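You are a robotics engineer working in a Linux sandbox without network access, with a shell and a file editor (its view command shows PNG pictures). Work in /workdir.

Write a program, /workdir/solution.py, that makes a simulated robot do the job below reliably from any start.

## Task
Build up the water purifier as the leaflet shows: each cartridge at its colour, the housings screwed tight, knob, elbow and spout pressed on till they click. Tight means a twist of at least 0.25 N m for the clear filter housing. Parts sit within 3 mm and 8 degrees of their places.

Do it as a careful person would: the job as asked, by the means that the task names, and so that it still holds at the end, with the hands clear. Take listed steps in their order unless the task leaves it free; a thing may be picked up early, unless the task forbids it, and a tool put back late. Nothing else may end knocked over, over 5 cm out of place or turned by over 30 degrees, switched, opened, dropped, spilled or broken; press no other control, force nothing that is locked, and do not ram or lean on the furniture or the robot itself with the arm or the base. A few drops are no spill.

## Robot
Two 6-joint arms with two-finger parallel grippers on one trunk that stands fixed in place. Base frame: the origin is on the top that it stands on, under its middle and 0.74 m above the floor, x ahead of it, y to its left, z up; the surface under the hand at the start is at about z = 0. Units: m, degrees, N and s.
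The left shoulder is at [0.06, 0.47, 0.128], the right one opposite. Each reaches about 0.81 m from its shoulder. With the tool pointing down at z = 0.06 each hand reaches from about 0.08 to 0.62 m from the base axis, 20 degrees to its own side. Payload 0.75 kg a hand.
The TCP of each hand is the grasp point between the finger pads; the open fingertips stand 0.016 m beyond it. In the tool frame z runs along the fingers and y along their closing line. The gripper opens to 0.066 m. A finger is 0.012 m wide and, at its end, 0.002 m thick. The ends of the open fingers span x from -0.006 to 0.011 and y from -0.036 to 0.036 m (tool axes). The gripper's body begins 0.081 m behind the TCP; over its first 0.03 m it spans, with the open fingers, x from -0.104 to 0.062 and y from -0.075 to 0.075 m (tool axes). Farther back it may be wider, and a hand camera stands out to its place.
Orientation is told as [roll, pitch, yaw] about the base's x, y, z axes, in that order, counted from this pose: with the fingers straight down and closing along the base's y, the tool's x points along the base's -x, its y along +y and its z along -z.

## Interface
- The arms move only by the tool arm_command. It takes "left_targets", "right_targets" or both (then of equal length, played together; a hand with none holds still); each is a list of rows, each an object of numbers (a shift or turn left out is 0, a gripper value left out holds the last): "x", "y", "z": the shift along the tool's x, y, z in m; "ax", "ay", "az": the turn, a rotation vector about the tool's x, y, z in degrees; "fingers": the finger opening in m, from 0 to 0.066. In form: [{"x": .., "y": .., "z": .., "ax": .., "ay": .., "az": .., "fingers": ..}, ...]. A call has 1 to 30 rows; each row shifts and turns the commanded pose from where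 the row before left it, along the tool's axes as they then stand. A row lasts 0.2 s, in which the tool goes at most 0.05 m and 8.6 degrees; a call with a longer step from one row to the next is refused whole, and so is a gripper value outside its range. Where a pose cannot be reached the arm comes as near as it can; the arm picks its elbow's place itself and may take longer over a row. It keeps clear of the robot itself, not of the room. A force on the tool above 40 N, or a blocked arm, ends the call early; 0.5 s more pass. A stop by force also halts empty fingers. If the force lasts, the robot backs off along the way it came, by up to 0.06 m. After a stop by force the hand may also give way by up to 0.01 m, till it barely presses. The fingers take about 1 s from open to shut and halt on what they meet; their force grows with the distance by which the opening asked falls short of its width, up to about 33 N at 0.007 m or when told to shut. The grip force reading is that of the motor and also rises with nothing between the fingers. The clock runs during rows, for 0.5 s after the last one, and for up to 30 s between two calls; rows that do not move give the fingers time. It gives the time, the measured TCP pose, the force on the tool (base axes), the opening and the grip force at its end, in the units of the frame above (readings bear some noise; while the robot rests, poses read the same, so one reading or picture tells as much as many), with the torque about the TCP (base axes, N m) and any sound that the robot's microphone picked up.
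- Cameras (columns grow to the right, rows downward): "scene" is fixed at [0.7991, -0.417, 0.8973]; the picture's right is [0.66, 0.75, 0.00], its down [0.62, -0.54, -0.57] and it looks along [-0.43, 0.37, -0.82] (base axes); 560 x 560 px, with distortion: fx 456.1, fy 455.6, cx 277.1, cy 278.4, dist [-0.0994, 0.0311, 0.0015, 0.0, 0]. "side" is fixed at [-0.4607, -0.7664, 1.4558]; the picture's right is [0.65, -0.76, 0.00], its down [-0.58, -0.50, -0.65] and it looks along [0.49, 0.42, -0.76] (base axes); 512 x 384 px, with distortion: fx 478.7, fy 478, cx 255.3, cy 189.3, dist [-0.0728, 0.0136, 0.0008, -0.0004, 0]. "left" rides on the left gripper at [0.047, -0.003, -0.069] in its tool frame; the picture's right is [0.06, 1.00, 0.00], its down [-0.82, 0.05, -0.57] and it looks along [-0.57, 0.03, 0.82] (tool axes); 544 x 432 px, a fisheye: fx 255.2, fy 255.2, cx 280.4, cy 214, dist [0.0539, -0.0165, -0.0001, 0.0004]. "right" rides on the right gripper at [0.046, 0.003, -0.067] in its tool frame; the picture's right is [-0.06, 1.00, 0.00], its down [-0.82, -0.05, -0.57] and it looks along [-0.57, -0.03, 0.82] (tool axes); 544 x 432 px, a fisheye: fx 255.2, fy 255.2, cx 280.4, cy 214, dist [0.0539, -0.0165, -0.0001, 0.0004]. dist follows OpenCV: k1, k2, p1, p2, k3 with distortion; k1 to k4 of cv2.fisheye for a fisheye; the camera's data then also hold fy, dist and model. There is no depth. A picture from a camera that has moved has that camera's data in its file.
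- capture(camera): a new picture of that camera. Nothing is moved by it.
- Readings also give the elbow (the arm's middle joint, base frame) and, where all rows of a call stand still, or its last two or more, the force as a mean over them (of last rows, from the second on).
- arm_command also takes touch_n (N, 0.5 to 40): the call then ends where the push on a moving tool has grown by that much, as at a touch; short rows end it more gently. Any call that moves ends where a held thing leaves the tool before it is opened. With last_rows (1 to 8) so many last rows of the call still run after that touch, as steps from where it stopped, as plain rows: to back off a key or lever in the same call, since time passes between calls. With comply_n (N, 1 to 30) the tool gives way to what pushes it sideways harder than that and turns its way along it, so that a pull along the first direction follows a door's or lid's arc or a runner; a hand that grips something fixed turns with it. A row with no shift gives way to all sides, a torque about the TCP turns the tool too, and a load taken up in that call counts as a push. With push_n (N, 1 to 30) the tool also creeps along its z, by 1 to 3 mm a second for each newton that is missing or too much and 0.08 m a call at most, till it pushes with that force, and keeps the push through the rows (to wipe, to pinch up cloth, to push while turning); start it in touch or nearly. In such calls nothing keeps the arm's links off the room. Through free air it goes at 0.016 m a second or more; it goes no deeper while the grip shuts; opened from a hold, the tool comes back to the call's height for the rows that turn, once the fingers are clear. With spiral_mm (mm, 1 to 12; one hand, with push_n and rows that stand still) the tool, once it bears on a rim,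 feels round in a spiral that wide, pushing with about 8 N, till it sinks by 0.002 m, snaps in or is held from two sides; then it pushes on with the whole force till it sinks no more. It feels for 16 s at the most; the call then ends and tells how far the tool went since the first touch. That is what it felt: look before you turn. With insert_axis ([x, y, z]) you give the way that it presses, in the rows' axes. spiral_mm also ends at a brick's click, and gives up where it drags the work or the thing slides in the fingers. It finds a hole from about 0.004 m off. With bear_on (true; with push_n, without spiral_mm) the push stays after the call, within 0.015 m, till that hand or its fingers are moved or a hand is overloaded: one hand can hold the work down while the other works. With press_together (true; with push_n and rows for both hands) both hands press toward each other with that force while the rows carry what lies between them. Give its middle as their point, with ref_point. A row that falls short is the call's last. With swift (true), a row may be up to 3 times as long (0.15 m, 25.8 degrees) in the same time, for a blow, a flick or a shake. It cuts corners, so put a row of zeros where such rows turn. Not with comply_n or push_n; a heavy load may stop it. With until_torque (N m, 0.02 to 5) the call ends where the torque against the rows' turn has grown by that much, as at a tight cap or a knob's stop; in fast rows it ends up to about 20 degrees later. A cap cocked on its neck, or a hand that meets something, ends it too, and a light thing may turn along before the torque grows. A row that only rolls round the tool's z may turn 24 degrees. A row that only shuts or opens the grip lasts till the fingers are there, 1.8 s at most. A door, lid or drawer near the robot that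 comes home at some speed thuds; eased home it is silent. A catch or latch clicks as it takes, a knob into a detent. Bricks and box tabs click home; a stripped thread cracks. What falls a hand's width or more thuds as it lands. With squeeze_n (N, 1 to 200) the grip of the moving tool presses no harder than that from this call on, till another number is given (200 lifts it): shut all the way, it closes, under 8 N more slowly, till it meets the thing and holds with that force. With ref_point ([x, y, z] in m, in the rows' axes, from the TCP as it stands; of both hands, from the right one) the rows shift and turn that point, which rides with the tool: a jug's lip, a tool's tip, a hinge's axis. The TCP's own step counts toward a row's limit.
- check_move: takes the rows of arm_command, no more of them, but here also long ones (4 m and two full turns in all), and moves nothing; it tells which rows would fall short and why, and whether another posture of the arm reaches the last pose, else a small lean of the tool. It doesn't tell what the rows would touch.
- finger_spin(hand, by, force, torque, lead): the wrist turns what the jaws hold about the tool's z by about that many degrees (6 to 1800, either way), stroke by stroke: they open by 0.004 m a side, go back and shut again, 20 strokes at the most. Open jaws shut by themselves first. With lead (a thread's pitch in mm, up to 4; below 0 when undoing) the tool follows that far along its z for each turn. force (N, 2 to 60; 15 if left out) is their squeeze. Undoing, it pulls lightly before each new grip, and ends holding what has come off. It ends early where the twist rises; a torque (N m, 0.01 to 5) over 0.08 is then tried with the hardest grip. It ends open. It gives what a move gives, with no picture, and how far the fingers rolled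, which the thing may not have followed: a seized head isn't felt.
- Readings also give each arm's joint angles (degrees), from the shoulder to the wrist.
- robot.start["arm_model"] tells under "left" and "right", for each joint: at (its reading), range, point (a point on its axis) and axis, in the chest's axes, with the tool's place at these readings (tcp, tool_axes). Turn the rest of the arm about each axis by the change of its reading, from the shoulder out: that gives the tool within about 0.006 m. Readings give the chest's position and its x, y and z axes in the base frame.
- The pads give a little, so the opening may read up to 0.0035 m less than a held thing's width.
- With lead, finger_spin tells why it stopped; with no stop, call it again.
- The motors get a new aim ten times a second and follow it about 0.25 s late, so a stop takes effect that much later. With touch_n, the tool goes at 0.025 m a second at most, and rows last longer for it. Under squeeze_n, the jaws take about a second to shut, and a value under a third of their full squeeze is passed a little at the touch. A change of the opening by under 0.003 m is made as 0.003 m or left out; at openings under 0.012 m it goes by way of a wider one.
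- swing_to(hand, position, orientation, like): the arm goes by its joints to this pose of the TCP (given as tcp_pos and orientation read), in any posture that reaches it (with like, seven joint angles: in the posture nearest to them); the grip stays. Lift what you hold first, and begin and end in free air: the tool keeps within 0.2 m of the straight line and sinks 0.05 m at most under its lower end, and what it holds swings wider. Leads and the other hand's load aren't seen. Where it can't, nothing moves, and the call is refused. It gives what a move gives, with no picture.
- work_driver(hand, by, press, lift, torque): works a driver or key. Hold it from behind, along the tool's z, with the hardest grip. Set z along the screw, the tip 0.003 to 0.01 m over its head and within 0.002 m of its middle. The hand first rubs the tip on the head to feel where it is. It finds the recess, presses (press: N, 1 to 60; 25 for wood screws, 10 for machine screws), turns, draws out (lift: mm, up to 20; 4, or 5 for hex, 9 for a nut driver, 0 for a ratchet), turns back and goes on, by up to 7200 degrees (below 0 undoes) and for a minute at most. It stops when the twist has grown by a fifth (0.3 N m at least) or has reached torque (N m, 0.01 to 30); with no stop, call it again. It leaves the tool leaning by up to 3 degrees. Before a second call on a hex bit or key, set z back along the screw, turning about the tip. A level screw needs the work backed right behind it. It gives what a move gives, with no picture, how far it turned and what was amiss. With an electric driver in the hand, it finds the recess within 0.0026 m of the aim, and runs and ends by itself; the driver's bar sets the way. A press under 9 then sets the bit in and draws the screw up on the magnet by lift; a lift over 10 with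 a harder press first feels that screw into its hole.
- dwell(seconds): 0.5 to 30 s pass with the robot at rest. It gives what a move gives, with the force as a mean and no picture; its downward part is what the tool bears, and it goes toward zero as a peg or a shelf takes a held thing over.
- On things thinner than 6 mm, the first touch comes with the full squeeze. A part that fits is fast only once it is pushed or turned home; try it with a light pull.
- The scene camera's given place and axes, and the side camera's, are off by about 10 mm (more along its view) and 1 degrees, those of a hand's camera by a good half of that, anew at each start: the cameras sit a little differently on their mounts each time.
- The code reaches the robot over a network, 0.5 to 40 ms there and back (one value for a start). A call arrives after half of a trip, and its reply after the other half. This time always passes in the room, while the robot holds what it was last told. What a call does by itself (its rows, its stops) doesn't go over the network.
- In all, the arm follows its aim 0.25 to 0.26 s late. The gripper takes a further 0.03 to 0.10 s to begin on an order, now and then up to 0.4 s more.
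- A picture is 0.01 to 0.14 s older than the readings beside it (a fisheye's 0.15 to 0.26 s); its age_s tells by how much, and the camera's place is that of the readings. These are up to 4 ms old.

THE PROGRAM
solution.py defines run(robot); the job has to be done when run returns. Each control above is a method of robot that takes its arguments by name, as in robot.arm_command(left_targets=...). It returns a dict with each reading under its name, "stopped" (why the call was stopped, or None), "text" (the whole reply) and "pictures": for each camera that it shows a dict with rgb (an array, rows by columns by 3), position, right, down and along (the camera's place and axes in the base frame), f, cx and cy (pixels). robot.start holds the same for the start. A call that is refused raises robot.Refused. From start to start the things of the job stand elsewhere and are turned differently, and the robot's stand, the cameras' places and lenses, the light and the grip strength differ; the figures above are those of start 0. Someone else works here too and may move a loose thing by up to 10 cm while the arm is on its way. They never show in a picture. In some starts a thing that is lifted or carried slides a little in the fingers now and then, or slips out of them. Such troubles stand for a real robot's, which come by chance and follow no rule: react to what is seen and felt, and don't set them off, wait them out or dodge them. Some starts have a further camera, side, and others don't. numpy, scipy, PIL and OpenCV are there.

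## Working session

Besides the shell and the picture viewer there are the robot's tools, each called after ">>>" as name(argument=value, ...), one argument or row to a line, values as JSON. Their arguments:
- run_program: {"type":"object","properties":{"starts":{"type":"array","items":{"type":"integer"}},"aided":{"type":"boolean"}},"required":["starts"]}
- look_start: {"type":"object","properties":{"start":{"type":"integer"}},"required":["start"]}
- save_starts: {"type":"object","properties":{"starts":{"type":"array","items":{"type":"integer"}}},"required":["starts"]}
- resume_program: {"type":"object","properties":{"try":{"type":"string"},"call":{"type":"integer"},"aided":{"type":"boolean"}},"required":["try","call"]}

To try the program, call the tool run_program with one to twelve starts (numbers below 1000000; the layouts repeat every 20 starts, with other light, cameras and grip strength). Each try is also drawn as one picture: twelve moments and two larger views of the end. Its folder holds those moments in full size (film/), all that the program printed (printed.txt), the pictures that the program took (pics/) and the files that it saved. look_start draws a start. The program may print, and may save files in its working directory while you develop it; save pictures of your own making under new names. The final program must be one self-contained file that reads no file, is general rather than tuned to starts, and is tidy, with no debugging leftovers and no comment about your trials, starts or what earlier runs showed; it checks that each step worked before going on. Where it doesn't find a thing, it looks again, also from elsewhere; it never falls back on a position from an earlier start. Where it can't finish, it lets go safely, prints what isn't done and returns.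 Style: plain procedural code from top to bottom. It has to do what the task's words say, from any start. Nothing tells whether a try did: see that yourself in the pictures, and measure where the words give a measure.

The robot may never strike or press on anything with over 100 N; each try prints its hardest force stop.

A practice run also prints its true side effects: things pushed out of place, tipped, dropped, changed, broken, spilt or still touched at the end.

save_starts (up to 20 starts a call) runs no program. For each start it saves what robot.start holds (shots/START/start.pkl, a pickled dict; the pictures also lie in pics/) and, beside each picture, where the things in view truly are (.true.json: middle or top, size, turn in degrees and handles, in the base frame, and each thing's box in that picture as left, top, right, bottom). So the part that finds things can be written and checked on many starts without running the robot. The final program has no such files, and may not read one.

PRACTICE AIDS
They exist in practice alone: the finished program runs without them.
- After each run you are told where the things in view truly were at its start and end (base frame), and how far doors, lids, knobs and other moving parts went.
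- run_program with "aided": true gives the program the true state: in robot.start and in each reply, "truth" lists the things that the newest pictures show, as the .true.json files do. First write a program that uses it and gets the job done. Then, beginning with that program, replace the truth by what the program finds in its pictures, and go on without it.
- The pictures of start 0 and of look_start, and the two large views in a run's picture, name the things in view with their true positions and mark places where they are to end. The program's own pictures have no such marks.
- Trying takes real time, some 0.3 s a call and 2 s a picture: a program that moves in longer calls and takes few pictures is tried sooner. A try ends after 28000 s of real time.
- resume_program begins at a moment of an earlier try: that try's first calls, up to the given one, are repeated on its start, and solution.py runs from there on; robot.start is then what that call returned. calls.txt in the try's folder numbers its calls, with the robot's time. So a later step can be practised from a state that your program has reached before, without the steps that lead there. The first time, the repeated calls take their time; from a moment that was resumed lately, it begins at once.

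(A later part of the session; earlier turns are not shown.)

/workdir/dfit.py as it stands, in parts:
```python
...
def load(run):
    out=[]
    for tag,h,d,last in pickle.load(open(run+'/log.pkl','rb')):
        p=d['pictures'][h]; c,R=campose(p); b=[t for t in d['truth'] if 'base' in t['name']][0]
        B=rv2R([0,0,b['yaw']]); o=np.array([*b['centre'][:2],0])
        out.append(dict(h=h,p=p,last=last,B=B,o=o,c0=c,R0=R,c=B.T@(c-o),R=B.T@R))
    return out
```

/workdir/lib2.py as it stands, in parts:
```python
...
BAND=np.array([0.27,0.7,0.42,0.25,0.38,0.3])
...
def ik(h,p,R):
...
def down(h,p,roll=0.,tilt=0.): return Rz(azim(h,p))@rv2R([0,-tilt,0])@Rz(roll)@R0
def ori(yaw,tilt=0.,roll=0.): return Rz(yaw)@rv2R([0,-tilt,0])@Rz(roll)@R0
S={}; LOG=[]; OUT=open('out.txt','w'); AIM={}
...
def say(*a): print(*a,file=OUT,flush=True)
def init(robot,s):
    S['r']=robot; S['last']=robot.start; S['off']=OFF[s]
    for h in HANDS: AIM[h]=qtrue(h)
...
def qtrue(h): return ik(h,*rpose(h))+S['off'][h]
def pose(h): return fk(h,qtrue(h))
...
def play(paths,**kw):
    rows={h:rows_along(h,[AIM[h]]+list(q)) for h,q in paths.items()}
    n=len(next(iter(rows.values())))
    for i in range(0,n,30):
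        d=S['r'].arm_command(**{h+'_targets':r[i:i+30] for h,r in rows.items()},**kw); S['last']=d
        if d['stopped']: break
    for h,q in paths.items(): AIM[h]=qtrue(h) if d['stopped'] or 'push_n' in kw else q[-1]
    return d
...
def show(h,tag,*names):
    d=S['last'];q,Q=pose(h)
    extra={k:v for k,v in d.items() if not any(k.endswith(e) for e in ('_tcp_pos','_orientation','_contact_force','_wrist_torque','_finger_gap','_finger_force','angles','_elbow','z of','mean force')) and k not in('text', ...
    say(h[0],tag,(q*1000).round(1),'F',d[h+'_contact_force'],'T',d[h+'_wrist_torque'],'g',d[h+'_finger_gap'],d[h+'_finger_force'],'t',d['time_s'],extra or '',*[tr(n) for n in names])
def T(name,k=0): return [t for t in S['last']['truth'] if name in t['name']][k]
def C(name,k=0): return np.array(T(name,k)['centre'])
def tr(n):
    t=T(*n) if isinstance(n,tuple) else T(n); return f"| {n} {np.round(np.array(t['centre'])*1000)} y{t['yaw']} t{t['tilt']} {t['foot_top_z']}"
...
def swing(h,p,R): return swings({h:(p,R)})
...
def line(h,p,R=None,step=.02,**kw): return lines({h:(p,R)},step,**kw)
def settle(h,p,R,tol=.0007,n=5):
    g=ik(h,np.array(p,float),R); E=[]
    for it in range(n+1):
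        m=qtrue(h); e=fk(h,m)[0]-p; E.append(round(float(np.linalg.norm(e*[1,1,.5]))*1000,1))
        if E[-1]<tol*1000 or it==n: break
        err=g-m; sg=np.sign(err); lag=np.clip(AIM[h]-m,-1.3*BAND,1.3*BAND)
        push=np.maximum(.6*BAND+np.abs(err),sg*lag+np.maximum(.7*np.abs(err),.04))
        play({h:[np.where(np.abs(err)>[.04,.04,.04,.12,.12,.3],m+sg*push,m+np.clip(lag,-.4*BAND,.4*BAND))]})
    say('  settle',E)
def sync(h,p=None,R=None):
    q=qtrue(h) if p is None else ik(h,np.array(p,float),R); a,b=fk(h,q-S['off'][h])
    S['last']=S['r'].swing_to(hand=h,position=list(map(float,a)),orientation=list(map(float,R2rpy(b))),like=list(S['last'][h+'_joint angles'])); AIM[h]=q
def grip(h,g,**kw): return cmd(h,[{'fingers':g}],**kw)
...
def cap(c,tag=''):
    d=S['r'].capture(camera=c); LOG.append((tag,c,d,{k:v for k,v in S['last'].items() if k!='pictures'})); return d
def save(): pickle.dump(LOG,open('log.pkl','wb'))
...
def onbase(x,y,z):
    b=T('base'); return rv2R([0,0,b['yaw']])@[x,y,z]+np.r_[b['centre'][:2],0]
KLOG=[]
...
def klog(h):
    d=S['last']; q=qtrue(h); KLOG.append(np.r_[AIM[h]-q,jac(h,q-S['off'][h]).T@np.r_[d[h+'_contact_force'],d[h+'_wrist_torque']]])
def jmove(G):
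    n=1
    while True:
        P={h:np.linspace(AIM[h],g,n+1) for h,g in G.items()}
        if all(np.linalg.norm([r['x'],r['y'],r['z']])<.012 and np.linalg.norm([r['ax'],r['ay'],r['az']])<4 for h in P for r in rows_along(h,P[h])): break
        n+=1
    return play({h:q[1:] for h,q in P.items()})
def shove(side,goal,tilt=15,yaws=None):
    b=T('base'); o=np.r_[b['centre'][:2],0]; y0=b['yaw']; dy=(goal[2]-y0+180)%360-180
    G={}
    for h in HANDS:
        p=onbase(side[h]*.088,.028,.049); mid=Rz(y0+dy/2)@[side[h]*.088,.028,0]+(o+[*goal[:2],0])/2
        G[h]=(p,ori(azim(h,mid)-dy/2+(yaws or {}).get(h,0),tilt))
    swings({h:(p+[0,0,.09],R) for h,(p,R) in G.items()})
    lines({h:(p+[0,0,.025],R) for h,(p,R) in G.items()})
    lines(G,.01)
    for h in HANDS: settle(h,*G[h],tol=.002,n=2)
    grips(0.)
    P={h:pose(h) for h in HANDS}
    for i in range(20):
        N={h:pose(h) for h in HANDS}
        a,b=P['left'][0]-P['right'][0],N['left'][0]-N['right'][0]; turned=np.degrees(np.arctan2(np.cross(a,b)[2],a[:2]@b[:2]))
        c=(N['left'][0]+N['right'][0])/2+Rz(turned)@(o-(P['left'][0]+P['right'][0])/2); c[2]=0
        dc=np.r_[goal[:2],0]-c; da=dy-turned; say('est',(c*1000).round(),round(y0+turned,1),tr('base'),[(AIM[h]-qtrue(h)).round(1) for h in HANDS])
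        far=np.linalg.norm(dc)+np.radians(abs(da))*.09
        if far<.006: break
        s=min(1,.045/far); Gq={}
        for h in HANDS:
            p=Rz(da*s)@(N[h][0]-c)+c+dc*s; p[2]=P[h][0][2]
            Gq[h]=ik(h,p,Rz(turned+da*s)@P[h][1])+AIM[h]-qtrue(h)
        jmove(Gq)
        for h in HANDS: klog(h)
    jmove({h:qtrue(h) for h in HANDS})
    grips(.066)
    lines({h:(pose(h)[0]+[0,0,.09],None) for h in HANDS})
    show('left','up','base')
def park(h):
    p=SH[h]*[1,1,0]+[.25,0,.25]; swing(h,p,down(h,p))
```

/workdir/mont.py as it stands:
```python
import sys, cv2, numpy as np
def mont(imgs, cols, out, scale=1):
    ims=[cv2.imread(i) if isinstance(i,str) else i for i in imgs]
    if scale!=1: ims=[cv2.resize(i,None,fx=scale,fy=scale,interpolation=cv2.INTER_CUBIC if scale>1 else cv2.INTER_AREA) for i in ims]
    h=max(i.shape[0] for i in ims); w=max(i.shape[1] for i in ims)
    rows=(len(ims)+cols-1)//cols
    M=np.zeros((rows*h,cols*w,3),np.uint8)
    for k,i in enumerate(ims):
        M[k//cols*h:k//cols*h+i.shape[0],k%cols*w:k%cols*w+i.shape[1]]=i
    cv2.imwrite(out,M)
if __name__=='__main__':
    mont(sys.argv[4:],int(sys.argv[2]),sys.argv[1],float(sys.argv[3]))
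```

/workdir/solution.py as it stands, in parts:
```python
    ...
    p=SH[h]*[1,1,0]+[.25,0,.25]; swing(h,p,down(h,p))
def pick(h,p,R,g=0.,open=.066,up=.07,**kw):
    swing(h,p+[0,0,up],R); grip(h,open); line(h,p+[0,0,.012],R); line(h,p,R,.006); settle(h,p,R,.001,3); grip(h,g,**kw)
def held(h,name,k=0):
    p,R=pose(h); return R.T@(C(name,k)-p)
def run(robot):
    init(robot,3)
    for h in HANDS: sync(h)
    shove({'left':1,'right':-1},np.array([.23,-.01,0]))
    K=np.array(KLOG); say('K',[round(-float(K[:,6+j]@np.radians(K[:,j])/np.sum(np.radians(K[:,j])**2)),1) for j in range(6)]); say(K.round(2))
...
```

```bash
cd /workdir && cat $(ls -d runs/*|tail -1)/out.txt
```

```text
  settle [2.1, 2.1, 1.5]
  settle [2.9, 2.0, 1.7]
est [359. -14.   0.] 43.0 | base [359. -15.  29.] y43.0 t0 [0.0, 0.058] [array([-0.1,  0.4, -0.3,  0. , -0.4,  0.4]), array([ 0.4, -0.5, -0.5,  0.3,  0.1,  0. ])]
est [353. -12.   0.] 40.2 | base [353. -13.  29.] y40.0 t0 [0.0, 0.058] [array([-1.6,  0.1,  0.2, -0.6, -0.3,  2.1]), array([ 3.8, -0.8,  0.1,  0.8,  0.1,  3.1])]
est [339. -11.   0.] 36.0 | base [339. -14.  29.] y36.0 t0 [0.0, 0.058] [array([-2.7,  0. ,  0.3, -0.6, -0.2,  1.4]), array([ 6. , -0.6, -0.1,  1.5,  0.3, -0.3])]
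est [326. -11.   0.] 32.6 | base [326. -14.  29.] y33.0 t0 [0.0, 0.058] [array([0., 0., 0., 0., 0., 0.]), array([0., 0., 0., 0., 0., 0.])]
est [326. -11.   0.] 32.8 | base [326. -14.  29.] y33.0 t0 [0.0, 0.058] [array([-1.9, -0.3,  0.5, -1.3, -0.1,  3.2]), array([ 4.3,  0.6, -0.7,  0.1, -0.2,  2.7])]
est [316. -10.   0.] 29.5 | base [316. -13.  29.] y30.0 t0 [0.0, 0.058] [array([-3.5, -0.4,  0.8, -1.2, -0.5,  2.1]), array([ 6.6,  1.1, -1.5,  1.6,  0.1, -1.6])]
est [310.  -9.   0.] 27.1 | base [309. -12.  29.] y28.0 t0 [0.0, 0.058] [array([0., 0., 0., 0., 0., 0.]), array([0., 0., 0., 0., 0., 0.])]
est [308. -10.   0.] 26.4 | base [308. -12.  29.] y27.0 t0 [0.0, 0.058] [array([-2.1, -0.2,  0.3, -0.9, -0.1,  1.7]), array([ 3.7,  0.8, -1.1,  0.5, -0. ,  0.5])]
est [301.  -9.   0.] 24.1 | base [301. -11.  29.] y24.0 t0 [0.0, 0.058] [array([-4.1, -0.2,  0.5, -1.2, -0.4,  1.4]), array([ 6.3,  1.4, -1.7,  1.7, -0.3, -2.5])]
est [294.  -7.   0.] 21.3 | base [294.  -9.  29.] y22.0 t0 [0.0, 0.058] [array([0., 0., 0., 0., 0., 0.]), array([0., 0., 0., 0., 0., 0.])]
est [291.  -7.   0.] 20.5 | base [291. -10.  29.] y21.0 t0 [0.0, 0.058] [array([-2.2,  0.1, -0. , -0.9, -0.2,  1.3]), array([ 3.2,  1. , -1.4,  0.6,  0.2, -0. ])]
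est [285.  -7.   0.] 18.6 | base [285.  -9.  29.] y19.0 t0 [0.0, 0.058] [array([-4.4,  0.2, -0.2, -1.6, -0.3,  1.8]), array([ 6. ,  1.6, -2. ,  1.3, -0.2, -1.7])]
est [276.  -5.   0.] 14.5 | base [276.  -8.  29.] y15.0 t0 [0.0, 0.058] [array([0., 0., 0., 0., 0., 0.]), array([0., 0., 0., 0., 0., 0.])]
est [273.  -7.   0.] 13.5 | base [272.  -9.  29.] y14.0 t0 [0.0, 0.058] [array([-2.4,  0.2, -0.3, -1.1,  0.2,  1.3]), array([ 3.2,  0.9, -1.2, -0.1,  0.1,  1. ])]
est [262.  -6.   0.] 10.2 | base [261.  -9.  29.] y11.0 t0 [0.0, 0.058] [array([-4.3,  0.4, -0.5, -1.7, -0.3,  0.9]), array([ 4.9,  1.1, -1.2,  0.9, -1. , -2.3])]
est [254.  -6.   0.] 6.9 | base [254.  -8.  29.] y8.0 t0 [0.0, 0.058] [array([0., 0., 0., 0., 0., 0.]), array([0., 0., 0., 0., 0., 0.])]
est [254.  -6.   0.] 7.1 | base [254.  -8.  29.] y8.0 t0 [0.0, 0.058] [array([-2.5,  0.3, -0.5, -0.7, -0.1,  0.2]), array([ 2.5,  0.5, -0.6,  0.2,  0.1, -0.2])]
est [248.  -8.   0.] 5.9 | base [248. -10.  29.] y6.0 t0 [0.0, 0.058] [array([-4.3,  0.4, -0.5, -1.6, -0.6,  0.5]), array([ 4.3,  1. , -1.1,  0.6, -0.5, -2.5])]
est [248.  -8.   0.] 5.8 | base [247. -10.  29.] y6.0 t0 [0.0, 0.058] [array([-6.1,  0.5, -0.5, -2.3, -1.1,  0.4]), array([ 6.1,  1.5, -1.6,  1.1, -1.2, -4.9])]
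est [241.  -9.   0.] 2.7 | base [241. -11.  29.] y3.0 t0 [0.0, 0.058] [array([-7.1,  0.4, -0.2, -2.7, -1.2, -0.8]), array([ 7.3,  1.6, -1.3,  1. , -2.1, -5.4])]
l up [324.2  19.2 131. ] F [0.8, -2.0, -6.9] T [-0.27, -0.09, 0.03] g 0.066 0.1 t 39.1 {'stops so far': '6, the hardest at 40 N'} | base [228. -12.  29.] y-1.0 t0 [0.0, 0.058]
K [67.6, 44.3, 167.1, 60.3, 150.9, 8.8]
[[-1.64  0.08  0.24 -0.57 -0.33  2.15  1.83 -5.66 -3.06  0.72 -0.11 -0.28]
 [ 3.78 -0.81  0.13  0.83  0.11  3.1  -4.03 -0.87 -3.44 -1.56 -1.77 -0.43]
 [-2.67  0.05  0.33 -0.59 -0.24  1.4   3.37 -6.05 -4.02  1.02 -0.89 -0.17]
 [ 6.   -0.61 -0.05  1.49  0.34 -0.34 -7.16 -1.98 -2.6  -2.14 -1.36  0.21]
 [ 0.    0.    0.    0.    0.    0.   -0.2  -3.27 -2.31 -0.09 -0.58  0.18]
 [ 0.    0.    0.    0.    0.    0.    0.89 -0.65 -1.13 -0.08 -0.82  0.24]
 [-1.93 -0.28  0.49 -1.27 -0.1   3.23  2.35 -2.31 -4.06  0.69 -1.72 -0.3 ]
 [ 4.31  0.58 -0.71  0.09 -0.23  2.74 -4.39 -0.23  1.8  -0.5   1.37 -0.05]
 [-3.54 -0.41  0.8  -1.25 -0.49  2.15  4.35 -1.35 -2.23  0.85 -1.04 -0.07]
 [ 6.63  1.14 -1.47  1.61  0.13 -1.57 -8.19 -2.23  1.16 -1.82  1.66  0.48]
 [ 0.    0.    0.    0.    0.    0.    0.05 -3.4  -2.75  0.33 -0.99  0.04]
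 [ 0.    0.    0.    0.    0.    0.    0.54 -1.73 -2.39 -0.25 -1.21  0.13]
 [-2.12 -0.17  0.34 -0.91 -0.11  1.74  2.39 -1.19 -1.95  0.67 -0.64 -0.09]
 [ 3.67  0.83 -1.13  0.45 -0.    0.5  -3.91 -0.36  2.41 -0.29  1.71  0.13]
 [-4.09 -0.19  0.47 -1.18 -0.43  1.42  4.29 -1.3  -0.45  1.02  0.   -0.11]
 [ 6.3   1.37 -1.72  1.71 -0.3  -2.53 -8.   -0.57  5.18 -1.75  3.59  0.7 ]
 [ 0.    0.    0.    0.    0.    0.   -0.2  -3.44 -2.6   0.27 -0.87  0.06]
 [ 0.    0.    0.    0.    0.    0.    0.73 -1.56 -3.91 -0.32 -2.    0.09]
 [-2.23  0.07 -0.02 -0.87 -0.15  1.32  3.   -0.65 -0.54  0.93 -0.38 -0.04]
 [ 3.19  1.   -1.37  0.59  0.2  -0.04 -4.12  0.37  3.31 -0.56  1.95  0.11]
 [-4.38  0.19 -0.16 -1.61 -0.28  1.77  5.52 -1.76 -1.59  1.53 -0.22 -0.01]
 [ 5.98  1.58 -2.04  1.27 -0.17 -1.68 -6.78 -2.    3.4  -1.4   3.18  0.6 ]
 [ 0.    0.    0.    0.    0.    0.   -0.4  -3.   -3.57 -0.21 -1.31  0.1 ]
 [ 0.    0.    0.    0.    0.    0.    0.52 -1.45 -2.17 -0.32 -1.07  0.04]
 [-2.45  0.23 -0.27 -1.06  0.21  1.25  2.36  1.02  2.06  0.93  0.93 -0.04]
 [ 3.15  0.9  -1.21 -0.12  0.08  1.   -3.32  0.28  2.93 -0.34  1.67  0.04]
 [-4.33  0.44 -0.47 -1.75 -0.26  0.92  4.65  1.43  4.39  1.54  2.42 -0.  ]
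 [ 4.91  1.09 -1.19  0.91 -0.97 -2.33 -5.57 -2.06  4.15 -0.74  3.49  0.61]
 [ 0.    0.    0.    0.    0.    0.   -0.22 -0.15  1.12  0.01  0.55  0.08]
 [ 0.    0.    0.    0.    0.    0.    0.36 -0.76 -1.79 -0.2  -1.12  0.05]
 [-2.53  0.32 -0.45 -0.69 -0.06  0.23  2.94  0.52  3.24  0.8   1.86  0.03]
 [ 2.54  0.49 -0.61  0.16  0.06 -0.19 -3.52  0.11  3.07 -0.23  1.72  0.25]
 [-4.29  0.41 -0.45 -1.59 -0.6   0.48  5.29  0.74  5.02  1.77  3.04  0.05]
 [ 4.35  1.   -1.13  0.64 -0.5  -2.54 -5.53  0.52  4.75 -0.9   2.98  0.54]
 [-6.05  0.48 -0.45 -2.28 -1.08  0.4   7.28 -1.4   3.19  2.37  3.03  0.11]
 [ 6.09  1.48 -1.61  1.06 -1.19 -4.9  -8.06 -3.26  4.19 -1.49  4.34  0.93]
 [-7.08  0.39 -0.24 -2.72 -1.17 -0.77  8.62  0.22  3.67  3.07  2.6   0.4 ]
 [ 7.28  1.56 -1.32  0.99 -2.14 -5.42 -7.53 -2.71  5.04 -1.14  4.83  0.93]
 [ 0.    0.    0.    0.    0.    0.   -0.14 -0.04  0.99  0.04  0.37 -0.05]
 [ 0.    0.    0.    0.    0.    0.    0.59 -0.55 -1.15 -0.15 -0.8  -0.07]]
  settle [1.9, 1.9, 1.9, 1.9]
l ring shut [311.2 375.7  27.8] F [-4.9, 3.6, 19.5] T [0.54, 0.3, 0.1] g 0.0527 2.2 t 52.4 {'stops so far': '6, the hardest at 40 N'} | ('ring', 0) [312. 374.  13.] y-90.0 t0 [0.011, 0.016]
l lift [308.4 373.8  92.1] F [1.0, 0.7, -7.6] T [-0.14, -0.29, 0.02] g 0.052 0.0 t 53.7 {'stops so far': '6, the hardest at 40 N'} | ('ring', 0) [312. 373.  13.] y-89.0 t0 [0.011, 0.016]
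held [-3.33670137  0.17842376 79.15363639]
  settle [2.6, 2.3, 2.3, 2.3, 1.9, 1.9]
l over [141.6  21.2 128.4] F [2.1, -8.1, 2.3] T [0.12, 0.1, -0.01] g 0.052 0.0 t 61.5 {'stops so far': '6, the hardest at 40 N'} | ('ring', 0) [312. 373.  13.] y-89.0 t0 [0.011, 0.016]
boss [140.50207021  17.53154723  32.5       ]
l down [142.3  20.7 116.2] F [0.2, -2.0, 5.1] T [0.33, -0.02, -0.04] g 0.052 0.0 t 62.9 {'stops so far': '6, the hardest at 40 N'} | ('ring', 0) [312. 373.  13.] y-89.0 t0 [0.011, 0.016]
l left it [142.1  19.4 110.8] F [-1.3, 12.1, -1.3] T [0.33, 0.15, 0.02] g 0.066 0.1 t 65.4 {'stops so far': '6, the hardest at 40 N'} | ('ring', 0) [312. 373.  13.] y-89.0 t0 [0.011, 0.016]
  settle [3.2, 3.1, 3.1, 3.1]
l ring shut [316.4 283.9  27.7] F [-1.5, 5.4, 16.4] T [0.41, 0.04, -0.03] g 0.0487 1.4 t 74.5 {'stops so far': '6, the hardest at 40 N'} | ('ring', 1) [314. 283.  13.] y-89.0 t0 [0.011, 0.016]
l lift [312.3 284.1  92. ] F [0.9, 0.1, -8.5] T [-0.17, -0.21, 0.02] g 0.048 0.2 t 75.9 {'stops so far': '6, the hardest at 40 N'} | ('ring', 1) [311. 282.  13.] y-84.0 t0 [0.011, 0.016]
held [ 1.08015195 -1.70045062 78.98418037]
  settle [3.9, 2.9, 2.1, 1.3, 2.0, 1.5]
l over [231.   16.1 126. ] F [-1.1, 1.8, -4.1] T [0.29, 0.15, 0.03] g 0.048 0.1 t 82.8 {'stops so far': '6, the hardest at 40 N'} | ('ring', 1) [311. 282.  13.] y-84.0 t0 [0.011, 0.016]
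boss [228.48866738  15.99573546  32.5       ]
l down [231.2  17.2 114.4] F [1.8, -3.3, 4.7] T [0.26, 0.15, -0.03] g 0.048 0.2 t 84.0 {'stops so far': '6, the hardest at 40 N'} | ('ring', 1) [311. 282.  13.] y-84.0 t0 [0.011, 0.016]
l left it [230.2  16.7 111.9] F [-0.4, 0.6, 3.2] T [0.07, 0.13, 0.01] g 0.066 0.0 t 86.5 {'stops so far': '6, the hardest at 40 N'} | ('ring', 1) [311. 282.  13.] y-84.0 t0 [0.011, 0.016]
  settle [2.7, 1.8, 1.4, 1.9]
l ring shut [315.3 189.5  24.7] F [-0.6, 0.0, 0.0] T [-0.07, 0.35, 0.04] g 0.0637 32.1 t 95.2 {'stops so far': '6, the hardest at 40 N'} | ('ring', 2) [316. 188.  13.] y-89.0 t0 [0.011, 0.016]
l lift [315.5 191.1  89.4] F [1.1, -1.0, -11.5] T [-0.63, -0.12, 0.0] g 0.0637 31.5 t 96.6 {'stops so far': '6, the hardest at 40 N'} | ('ring', 2) [317. 190.  75.] y-89.0 t15 [0.066, 0.085]
held [-1.77921535 -1.34163405 14.33051671]
  settle [20.4, 20.4, 20.4, 20.4, 20.4, 20.4]
l over [334.4  20.5  82.7] F [4.8, 0.2, 21.9] T [0.25, 0.74, 0.29] g 0.0639 32.9 t 103.5 {'stops so far': '6, the hardest at 40 N'} | ('ring', 2) [334.  15.  70.] y-147.0 t11 [0.061, 0.079]
boss [316.47526455  14.4599237   32.5       ]
l down [335.4  18.2  82.3] F [4.7, -1.3, 32.4] T [0.26, 0.78, 0.25] g 0.0639 32.7 t 106.1 {'stops so far': '6, the hardest at 40 N'} | ('ring', 2) [335.  12.  70.] y-147.0 t11 [0.061, 0.079]
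```

```bash
cd /workdir && python3 - <<'E'
s=open('lib2.py').read()
s=s.replace("p=onbase(side[h]*.088,.028,.049)","p=onbase(side[h]*.088,.028,.0505)")
s=s.replace("""    P={h:pose(h) for h in HANDS}
    for i in range(20):""","""    P={h:pose(h) for h in HANDS}
    for dz in LIFT:
        jmove({h:ik(h,P[h][0]+[0,0,dz],P[h][1]) for h in HANDS})
        for h in HANDS: show(h,f'lift {dz}','base'); klog(h)
    for i in range(20):""")
s=s.replace("; p[2]=P[h][0][2]","").replace("say('est',(c*1000).round(),round(y0+turned,1),tr('base'),[(AIM[h]-qtrue(h)).round(1) for h in HANDS])","say('est',(c*1000).round(),round(y0+turned,1),tr('base'),*[(AIM[h]-qtrue(h)).round(1)[:3] for h in HANDS],S['last']['stopped'])")
s=s.replace("KLOG=[]","KLOG=[]; LIFT=[.005,.01,.015,.02]")
s=s.replace("if k not in('text'","if k not in('stops so far','text'").replace("and k not in('text'","and k not in('stops so far','text'")
s=s.replace("""        play({h:[np.where(np.abs(err)>[.04,.04,.04,.12,.12,.3],m+sg*push,m+np.clip(lag,-.4*BAND,.4*BAND))]})""","""        play({h:[np.where(np.abs(err)>[.04,.04,.04,.12,.12,.3],m+sg*push,m+np.clip(lag,-.4*BAND,.4*BAND))]}); klog(h)""")
s+='''
def pick(h,p,R,g=0.,open=.066,up=.07,**kw):
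    swing(h,p+[0,0,up],R); grip(h,open); line(h,p+[0,0,.012],R); line(h,p,R,.006); settle(h,p,R,.001,3); grip(h,g,**kw)
def held(h,name,k=0):
    p,R=pose(h); v=R.T@(C(name,k)-p); say('held',(v*1000).round(1)); return v
def kfit():
    K=np.array(KLOG); say('K',[np.polyfit(np.radians(K[:,j]),-K[:,6+j],1).round(2) for j in range(6)],len(K)); np.save('klog.npy',K)
'''
open('lib2.py','w').write(s)
E
cat lib2.py > solution.py; cat >> solution.py <<'E'
def run(robot):
    init(robot,3)
    for h in HANDS: sync(h)
    shove({'left':1,'right':-1},np.array([.23,-.01,0]))
    park('right'); h='left'
    for k,(g,sq) in enumerate(((.052,200),(.048,200),(.054,200))):
        c=C('ring',k); R=ori(-90); p=np.r_[c[:2],.0235]
        pick(h,p,R,g); show(h,'ring shut',('ring',k)); cap(h,'ringshut')
        line(h,p+[0,0,.07]); show(h,'lift',('ring',k)); v=held(h,'ring',k); cap(h,'ringheld')
        if np.linalg.norm(v)>.03: grip(h,.066); continue
        b=onbase(.088*(k-1),.028,.0325); R=down(h,b); 
        swing(h,b+[0,0,.05]-R@v,R); line(h,b+[0,0,.017]-R@v,R); settle(h,b+[0,0,.017]-R@v,R); show(h,'over',('ring',k)); say('boss',b*1000); cap(h,'ringover')
        line(h,b+[0,0,.004]-R@v,R,.004); show(h,'down',('ring',k)); grip(h,.066); line(h,b+[0,0,.08]); show(h,'left it',('ring',k))
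    save(); kfit()
E
```

```text
(no output)
```

>>> run_program(
  starts=[3],
  aided=true,
)

```text
start 3: the program ran to its end; ended at 92 s after 88 calls; force stops 0; side effects: none; picture: runs/011_start3/film.png
truly, at the start (base frame, m): purifier base middle [0.359, -0.014, 0.029], turned 43.0 degrees; red sealing ring middle [0.31, 0.373, 0.013], turned -90.0 degrees; white filter cartridge middle [0.446, 0.319, 0.047], turned 173.0 degrees; blue cartridge stopper middle [0.528, 0.237, 0.013], turned -92.0 degrees; red sealing ring middle [0.31, 0.285, 0.013], turned -90.0 degrees; black filter cartridge middle [0.499, 0.174, 0.047], turned -107.0 degrees; blue cartridge stopper middle [0.448, 0.398, 0.013], turned 116.0 degrees; red sealing ring middle [0.31, 0.197, 0.013], turned -90.0 degrees; orange filter cartridge middle [0.511, 0.367, 0.047], turned 28.0 degrees; blue cartridge stopper middle [0.395, 0.197, 0.013], turned -90.0 degrees; clear filter housing middle [0.48, -0.237, 0.061], turned -90.0 degrees; clear filter housing middle [0.48, -0.325, 0.061], turned -90.0 degrees; clear filter housing middle [0.49, -0.399, 0.032], turned 139.0 degrees; blue inlet elbow middle [0.373, -0.35, 0.022], turned -90.0 degrees; black flow knob middle [0.289, -0.427, 0.014], turned 29.0 degrees; swan neck spout middle [0.359, -0.255, 0.076], turned -90.0 degrees
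truly, at the end (base frame, m): purifier base middle [0.23, -0.009, 0.029], turned 2.0 degrees; red sealing ring middle [0.303, 0.372, 0.013], turned -86.0 degrees; white filter cartridge middle [0.446, 0.319, 0.047], turned 173.0 degrees; blue cartridge stopper middle [0.528, 0.237, 0.013], turned -92.0 degrees; red sealing ring middle [0.304, 0.286, 0.013], turned -84.0 degrees; black filter cartridge middle [0.499, 0.174, 0.047], turned -107.0 degrees; blue cartridge stopper middle [0.448, 0.398, 0.013], turned 116.0 degrees; red sealing ring middle [0.316, 0.023, 0.04], turned -60.0 degrees; orange filter cartridge middle [0.511, 0.367, 0.047], turned 28.0 degrees; blue cartridge stopper middle [0.395, 0.197, 0.013], turned -90.0 degrees; clear filter housing middle [0.48, -0.237, 0.061], turned -90.0 degrees; clear filter housing middle [0.48, -0.325, 0.061], turned -90.0 degrees; clear filter housing middle [0.49, -0.399, 0.032], turned 139.0 degrees; blue inlet elbow middle [0.373, -0.35, 0.022], turned -90.0 degrees; black flow knob middle [0.289, -0.427, 0.014], turned 29.0 degrees; swan neck spout middle [0.359, -0.255, 0.076], turned -90.0 degrees
```

```bash
cd /workdir && cat $(ls -d runs/*|tail -1)/out.txt
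```

```text
  settle [2.3, 1.7]
  settle [3.3, 1.6]
l lift 0.005 [404.5  68.5  49. ] F [-2.7, 4.0, 1.8] T [-0.63, -0.32, -0.1] g 0.0453 33.2 t 10.6  | base [359. -14.  29.] y43.0 t0 [0.0, 0.058]
r lift 0.005 [278.5 -55.5  48. ] F [-2.3, -2.1, 0.0] T [0.43, -0.33, -0.08] g 0.0454 32.9 t 10.6  | base [359. -14.  29.] y43.0 t0 [0.0, 0.058]
l lift 0.01 [401.7  68.5  49. ] F [-3.0, 2.6, -2.1] T [-0.38, -0.43, 0.09] g 0.0453 32.7 t 11.3  | base [357. -15.  29.] y43.0 t0 [0.0, 0.058]
r lift 0.01 [276.9 -56.8  47.9] F [-0.7, -1.1, -3.1] T [0.42, -0.26, 0.05] g 0.0455 33.1 t 11.3  | base [357. -15.  29.] y43.0 t0 [0.0, 0.058]
l lift 0.015 [398.6  68.6  49.1] F [-6.8, 5.5, -4.9] T [-0.36, -0.3, 0.13] g 0.0453 32.7 t 12.1  | base [355. -15.  29.] y44.0 t0 [0.0, 0.058]
r lift 0.015 [275.3 -58.2  48.2] F [-0.6, -0.1, -6.0] T [0.35, -0.38, 0.07] g 0.0455 33.1 t 12.1  | base [355. -15.  29.] y44.0 t0 [0.0, 0.058]
l lift 0.02 [395.2  68.3  50. ] F [-8.9, 6.8, -8.6] T [-0.04, -0.2, 0.33] g 0.0453 33.3 t 12.8  | base [351. -15.  30.] y44.0 t1 [0.0, 0.059]
r lift 0.02 [272.5 -59.   48.9] F [-0.3, 1.1, -10.5] T [0.4, -0.26, 0.19] g 0.0454 32.4 t 12.8  | base [351. -15.  30.] y44.0 t1 [0.0, 0.059]
est [352. -15.   0.] 44.5 | base [351. -15.  30.] y44.0 t1 [0.0, 0.059] [ 0.7 -1.5 -0.9] [-0.4 -1.7 -1.1] None
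est [339. -14.   0.] 38.2 | base [339. -15.  29.] y38.0 t0 [0.0, 0.058] [-0.4 -2.2  0.1] [ 1.7 -2.4  0. ] None
est [316. -13.   0.] 31.5 | base [316. -14.  29.] y32.0 t0 [0.0, 0.058] [-0.7 -1.8 -0.5] [ 2.6 -2.1 -0.3] None
est [293. -14.   0.] 25.1 | base [293. -15.  29.] y25.0 t0 [0.0, 0.058] [-0.9 -1.8 -0.5] [ 3.9 -1.2 -1.5] None
est [269. -12.   0.] 16.6 | base [269. -13.  29.] y17.0 t0 [0.0, 0.058] [-1.2 -1.7 -0.5] [ 4.5 -0.8 -2.2] None
est [240. -10.   0.] 6.0 | base [240. -11.  29.] y7.0 t0 [0.0, 0.058] [-1.  -1.4 -1. ] [ 4.3 -0.8 -2.2] None
est [231.  -9.   0.] 1.1 | base [231.  -9.  29.] y2.0 t0 [0.0, 0.058] [-1.2 -1.  -1.6] [ 4.4 -0.7 -2.2] None
l up [319.6  25.2 121. ] F [0.2, -1.8, -6.7] T [-0.28, -0.1, 0.05] g 0.066 0.0 t 24.9  | base [230.  -9.  29.] y2.0 t0 [0.0, 0.058]
  settle [1.8, 1.7, 2.4, 2.9]
l ring shut [307.9 374.   22.2] F [1.9, -0.4, -6.2] T [-0.08, 0.03, 0.06] g 0.0521 0.7 t 37.9  | ('ring', 0) [306. 373.  13.] y-90.0 t0 [0.011, 0.016]
l lift [306.1 374.2  88.5] F [0.6, -0.1, -7.4] T [-0.21, -0.23, 0.07] g 0.0521 0.3 t 39.3  | ('ring', 0) [303. 373.  72.] y-90.0 t1 [0.069, 0.075]
held [-1.4 -2.6 16.6]
  settle [5.0, 4.8, 5.2, 4.3, 4.5, 4.3]
l over [143.3  20.1  58.9] F [-0.1, 1.4, -2.8] T [0.31, 0.13, 0.03] g 0.052 0.0 t 47.3  | ('ring', 0) [303. 372.  13.] y-86.0 t0 [0.011, 0.016]
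boss [141.07642131  15.91178745  32.5       ]
l down [142.9  20.1  46.8] F [0.9, -6.0, 10.4] T [0.38, -0.16, 0.13] g 0.0519 0.1 t 48.3  | ('ring', 0) [303. 372.  13.] y-86.0 t0 [0.011, 0.016]
l left it [140.1  20.1  95.9] F [1.4, -1.1, -6.6] T [-0.33, 0.06, 0.06] g 0.0659 0.1 t 51.4  | ('ring', 0) [303. 372.  13.] y-86.0 t0 [0.011, 0.016]
  settle [2.4, 2.3, 2.2, 2.1]
l ring shut [308.  285.1  21.4] F [-0.5, 0.0, -4.7] T [-0.17, -0.13, 0.08] g 0.048 0.2 t 59.9  | ('ring', 1) [306. 284.  13.] y-90.0 t0 [0.011, 0.016]
l lift [306.9 287.7  87. ] F [0.6, -1.2, -6.6] T [-0.22, -0.18, 0.05] g 0.0479 0.0 t 61.2  | ('ring', 1) [303. 286.  59.] y-87.0 t11 [0.052, 0.067]
held [-2.3 -3.1 28.1]
  settle [4.5, 4.5, 4.5, 4.4, 4.5, 4.5]
l over [230.2  23.6  69.3] F [-0.1, -0.9, -4.2] T [-0.28, -0.12, 0.02] g 0.0479 0.1 t 68.0  | ('ring', 1) [303. 286.  13.] y-84.0 t0 [0.011, 0.016]
boss [229.02281409  18.98294316  32.5       ]
l down [230.4  23.9  63.2] F [0.1, -2.4, 3.9] T [0.25, 0.19, 0.01] g 0.0479 0.0 t 69.0  | ('ring', 1) [303. 286.  13.] y-84.0 t0 [0.011, 0.016]
l left it [227.5  22.9  96.3] F [0.4, -1.0, -5.7] T [-0.22, -0.12, -0.03] g 0.0659 0.2 t 71.7  | ('ring', 1) [303. 286.  13.] y-84.0 t0 [0.011, 0.016]
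  settle [2.7, 2.5, 1.1, 1.7]
l ring shut [308.8 197.6  21.5] F [2.2, -0.6, -2.8] T [0.04, -0.1, -0.04] g 0.0541 0.4 t 79.4  | ('ring', 2) [307. 196.  13.] y-90.0 t0 [0.011, 0.016]
l lift [306.2 200.5  83. ] F [0.3, -0.7, -6.7] T [-0.21, -0.17, 0.01] g 0.0541 0.6 t 80.7  | ('ring', 2) [304. 199.  69.] y-90.0 t1 [0.067, 0.072]
held [-1.9 -1.9 14. ]
  settle [4.5, 4.5, 4.7, 4.6, 4.7, 4.7]
l over [317.5  26.6  54.9] F [-0.7, 1.7, -5.0] T [-0.24, -0.27, -0.05] g 0.0556 5.6 t 86.9  | ('ring', 2) [315.  25.  42.] y-60.0 t19 [0.029, 0.054]
boss [316.96920687  22.05409887  32.5       ]
l down [317.9  25.2  50. ] F [5.2, -6.9, 7.2] T [0.27, 0.15, 0.04] g 0.0554 8.1 t 88.4  | ('ring', 2) [315.  25.  41.] y-60.0 t19 [0.028, 0.054]
l left it [315.1  25.4  93.7] F [1.0, -0.7, -7.2] T [-0.27, -0.08, 0.03] g 0.066 0.1 t 91.5  | ('ring', 2) [316.  23.  40.] y-60.0 t16 [0.03, 0.05]
K [array([72.67,  0.01]), array([59.  ,  0.34]), array([268.93,   1.74]), array([66.58,  0.09]), array([51.88,  0.04]), array([11.52, -0.02])] 46
```

```bash
cd /workdir && python3 - <<'E'
import numpy as np
np.set_printoptions(suppress=True,linewidth=170,precision=2)
K=np.load('runs/011_start3/klog.npy')
for r in K: print(r[:6].round(2),(-r[6:]).round(2))
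E
python3 mont.py v/a.png 3 1 runs/011_start3/pics/0*_left.png; ls runs/011_start3/pics; head -50 runs/011_start3/calls.txt | cut -c1-150
```

```text
[ 0.26 -0.54  0.41  0.21 -0.64 -0.91] [-0.06  4.68  3.89 -0.08  0.92 -0.16]
[-0.08 -0.64 -0.52 -0.05 -0.04 -0.03] [-0.07  0.34  0.19  0.05 -0.19  0.03]
[-0.   -0.37 -0.39 -0.06  0.75  0.1 ] [-0.19  1.25 -0.21  0.03 -0.16 -0.02]
[-0.02 -0.4  -0.42 -0.04  0.87  0.13] [-0.4   0.31 -0.47 -0.07 -0.06  0.02]
[ 0.17 -0.77 -0.61  0.16  0.72  0.69] [ 0.23 -0.85 -1.32  0.1  -0.29  0.1 ]
[-0.14 -0.89 -0.63  0.07  0.88  0.72] [-0.1  -1.03 -0.86  0.13  0.13  0.13]
[ 0.34 -1.09 -0.92  0.41  0.71  1.19] [ 0.73 -2.78 -3.74  0.44 -1.4   0.15]
[-0.25 -1.25 -0.97  0.13  0.99  1.14] [-0.29 -2.27 -1.41  0.26  0.24  0.17]
[ 0.68 -1.5  -0.94  0.38  0.27  1.88] [ 0.96 -5.19 -5.91  0.6  -2.31  0.31]
[-0.43 -1.71 -1.05 -0.    0.65  1.39] [-0.54 -4.24 -2.33  0.26  0.32  0.27]
[-0.4  -2.17  0.07  0.09 -0.19  1.06] [-0.45  1.21  4.62  0.07  2.64  0.26]
[ 1.69 -2.41  0.01  0.72 -0.29  3.1 ] [ 2.48 -1.2   4.15  0.99  2.92  0.38]
[-0.73 -1.84 -0.48 -0.   -0.09 -0.95] [-0.47 -0.47  3.29 -0.14  2.25 -0.19]
[ 2.62 -2.14 -0.27  1.09 -0.61  0.39] [ 3.33 -0.6   1.85  1.46  1.42  0.02]
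[-0.88 -1.78 -0.51 -0.66 -0.56 -1.52] [-0.98 -0.58  0.92 -0.35  0.81 -0.43]
[ 3.86 -1.24 -1.52  0.58 -0.51 -1.13] [ 4.57 -2.04 -4.18  1.4  -2.09 -0.33]
[-1.25 -1.75 -0.48 -0.64 -1.18 -1.92] [-1.86 -1.34 -2.49 -1.09 -1.13 -0.47]
[ 4.52 -0.77 -2.22  0.43 -0.26 -2.74] [ 5.47 -2.01 -7.32  1.14 -4.16 -0.68]
[-0.97 -1.37 -1.03 -1.04 -1.18 -2.55] [-0.98 -1.56 -3.52 -0.89 -2.25 -0.58]
[ 4.34 -0.82 -2.17  0.05 -0.74 -3.78] [ 5.82 -1.52 -7.31  0.42 -4.36 -0.78]
[-1.18 -1.04 -1.64 -1.1  -1.07 -3.29] [-1.2  -3.28 -9.26 -1.23 -5.29 -0.67]
[ 4.41 -0.75 -2.2  -0.1  -0.77 -3.63] [ 5.86 -1.86 -8.77  0.54 -5.41 -0.83]
[-0.16 -1.01  0.58 -0.24 -0.58  0.18] [-0.2   0.61  3.48  0.    1.64  0.02]
[-0.23 -0.98  0.16 -0.03 -0.17 -0.46] [ 0.07  0.33  3.43 -0.09  1.71 -0.08]
[-0.23 -1.06 -0.44  0.18 -0.06 -0.51] [-0.13 -1.7  -1.86  0.04 -0.01  0.05]
[ 0.22 -1.37 -0.51 -0.08  0.1   0.12] [ 0.58 -2.59 -3.04  0.08 -0.86 -0.  ]
[ 0.09 -1.51 -0.7  -0.08  0.05  0.21] [ 0.16 -2.32 -1.76 -0.07 -0.06 -0.03]
[ 0.07 -1.56 -0.67 -0.08  0.16 -0.01] [-0.13 -1.03  1.1  -0.16  1.04 -0.04]
[ 0.09 -1.48 -0.61 -0.08 -0.03  0.02] [ 0.1  -2.04 -2.28 -0.03 -0.53 -0.01]
[ 0.08 -1.48 -0.63 -0.19 -0.42 -0.05] [-0.1  -1.7  -1.53  0.03 -0.59  0.04]
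[-0.03 -0.87  0.31  0.04 -0.66  0.21] [-0.2   1.79  2.74 -0.06  0.76  0.07]
[-0.12 -1.1   0.05 -0.08 -0.48  0.1 ] [-0.39 -0.08  2.15 -0.05  1.13  0.07]
[ 0.01 -1.14 -0.42 -0.46 -0.06  0.27] [ 0.16 -1.6  -1.23  0.01  0.13 -0.03]
[ 0.09 -1.42  0.1   0.02 -0.36 -0.25] [ 0.26 -0.05  1.65  0.09  1.18 -0.  ]
[ 0.05 -1.63 -0.28  0.02 -0.18 -0.15] [ 0.18 -1.19 -0.07  0.07  0.61  0.01]
[-0.22 -1.61 -0.16  0.02 -0.17 -0.12] [ 0.24 -0.46  1.79  0.07  1.61 -0.02]
[-0.15 -1.56 -0.24  0.02 -0.13 -0.01] [ 0.02 -0.67  0.51 -0.01  0.84 -0.01]
[ 0.19 -1.52 -0.42  0.02 -0.11 -0.03] [ 0.18 -1.65 -0.63  0.06  0.49  0.01]
[ 0.09 -0.73 -0.32  0.31 -0.7   0.18] [ 0.02  0.28 -1.76  0.09 -1.22  0.09]
[ 0.11 -0.88 -0.43  0.05 -0.02 -0.1 ] [-0.09 -0.04  1.26 -0.17  0.56 -0.05]
[-0.09 -1.08 -0.48 -0.09  0.16  0.23] [-0.15 -1.31 -0.28  0.07  0.6   0.06]
[-0.26 -1.37  0.3  -0.03 -0.28 -0.21] [-0.67  0.61  1.58 -0.14  1.1   0.05]
[-0.29 -1.57  0.09 -0.13 -0.07  0.13] [-0.88  0.07  2.47 -0.24  1.96  0.01]
[-0.33 -1.56 -0.35 -0.1   0.01 -0.07] [-0.76  0.24  2.79 -0.35  2.03 -0.01]
[-0.34 -1.58 -0.37 -0.21  0.2  -0.12] [-0.48 -2.96 -2.22 -0.09 -0.28  0.01]
[-0.09 -1.58 -0.36 -0.35  0.01  0.01] [-0.07 -2.34 -1.58 -0.19  0.01 -0.05]
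000_left.json
000_left.png
000_right.json
000_right.png
000_scene.json
000_scene.png
000_side.json
000_side.png
037_left.json
037_left.png
039_left.json
039_left.png
048_left.json
048_left.png
063_left.json
063_left.png
065_left.json
065_left.png
074_left.json
074_left.png
088_left.json
088_left.png
090_left.json
090_left.png
099_left.json
099_left.png
1 0.8 s swing_to
2 1.5 s swing_to
3 4.7 s arm_command
4 5.8 s arm_command
5 6.7 s arm_command
6 7.5 s arm_command
7 8.2 s arm_command
8 9.8 s arm_command
9 10.6 s arm_command
10 11.3 s arm_command
11 12.1 s arm_command
12 12.8 s arm_command
13 14.1 s arm_command
14 15.5 s arm_command
15 16.6 s arm_command
16 17.8 s arm_command
17 19.1 s arm_command
18 20.1 s arm_command
19 21.4 s arm_command
20 23.4 s arm_command
21 24.9 s arm_command
22 29.2 s arm_command
23 31.8 s arm_command
24 32.5 s arm_command
25 33.7 s arm_command
26 34.6 s arm_command
27 35.3 s arm_command
28 36.1 s arm_command
29 36.8 s arm_command
30 37.9 s arm_command
31 38.0 s capture
32 39.3 s arm_command
33 39.3 s capture
34 42.5 s arm_command
35 43.4 s arm_command
36 44.2 s arm_command
37 45.0 s arm_command
38 45.8 s arm_command
39 46.6 s arm_command
40 47.3 s arm_command
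41 47.3 s capture
42 48.3 s arm_command
43 50.0 s arm_command
44 51.4 s arm_command
45 53.9 s arm_command
46 54.7 s arm_command
47 55.8 s arm_command
48 56.7 s arm_command
49 57.5 s arm_command
50 58.2 s arm_command
```

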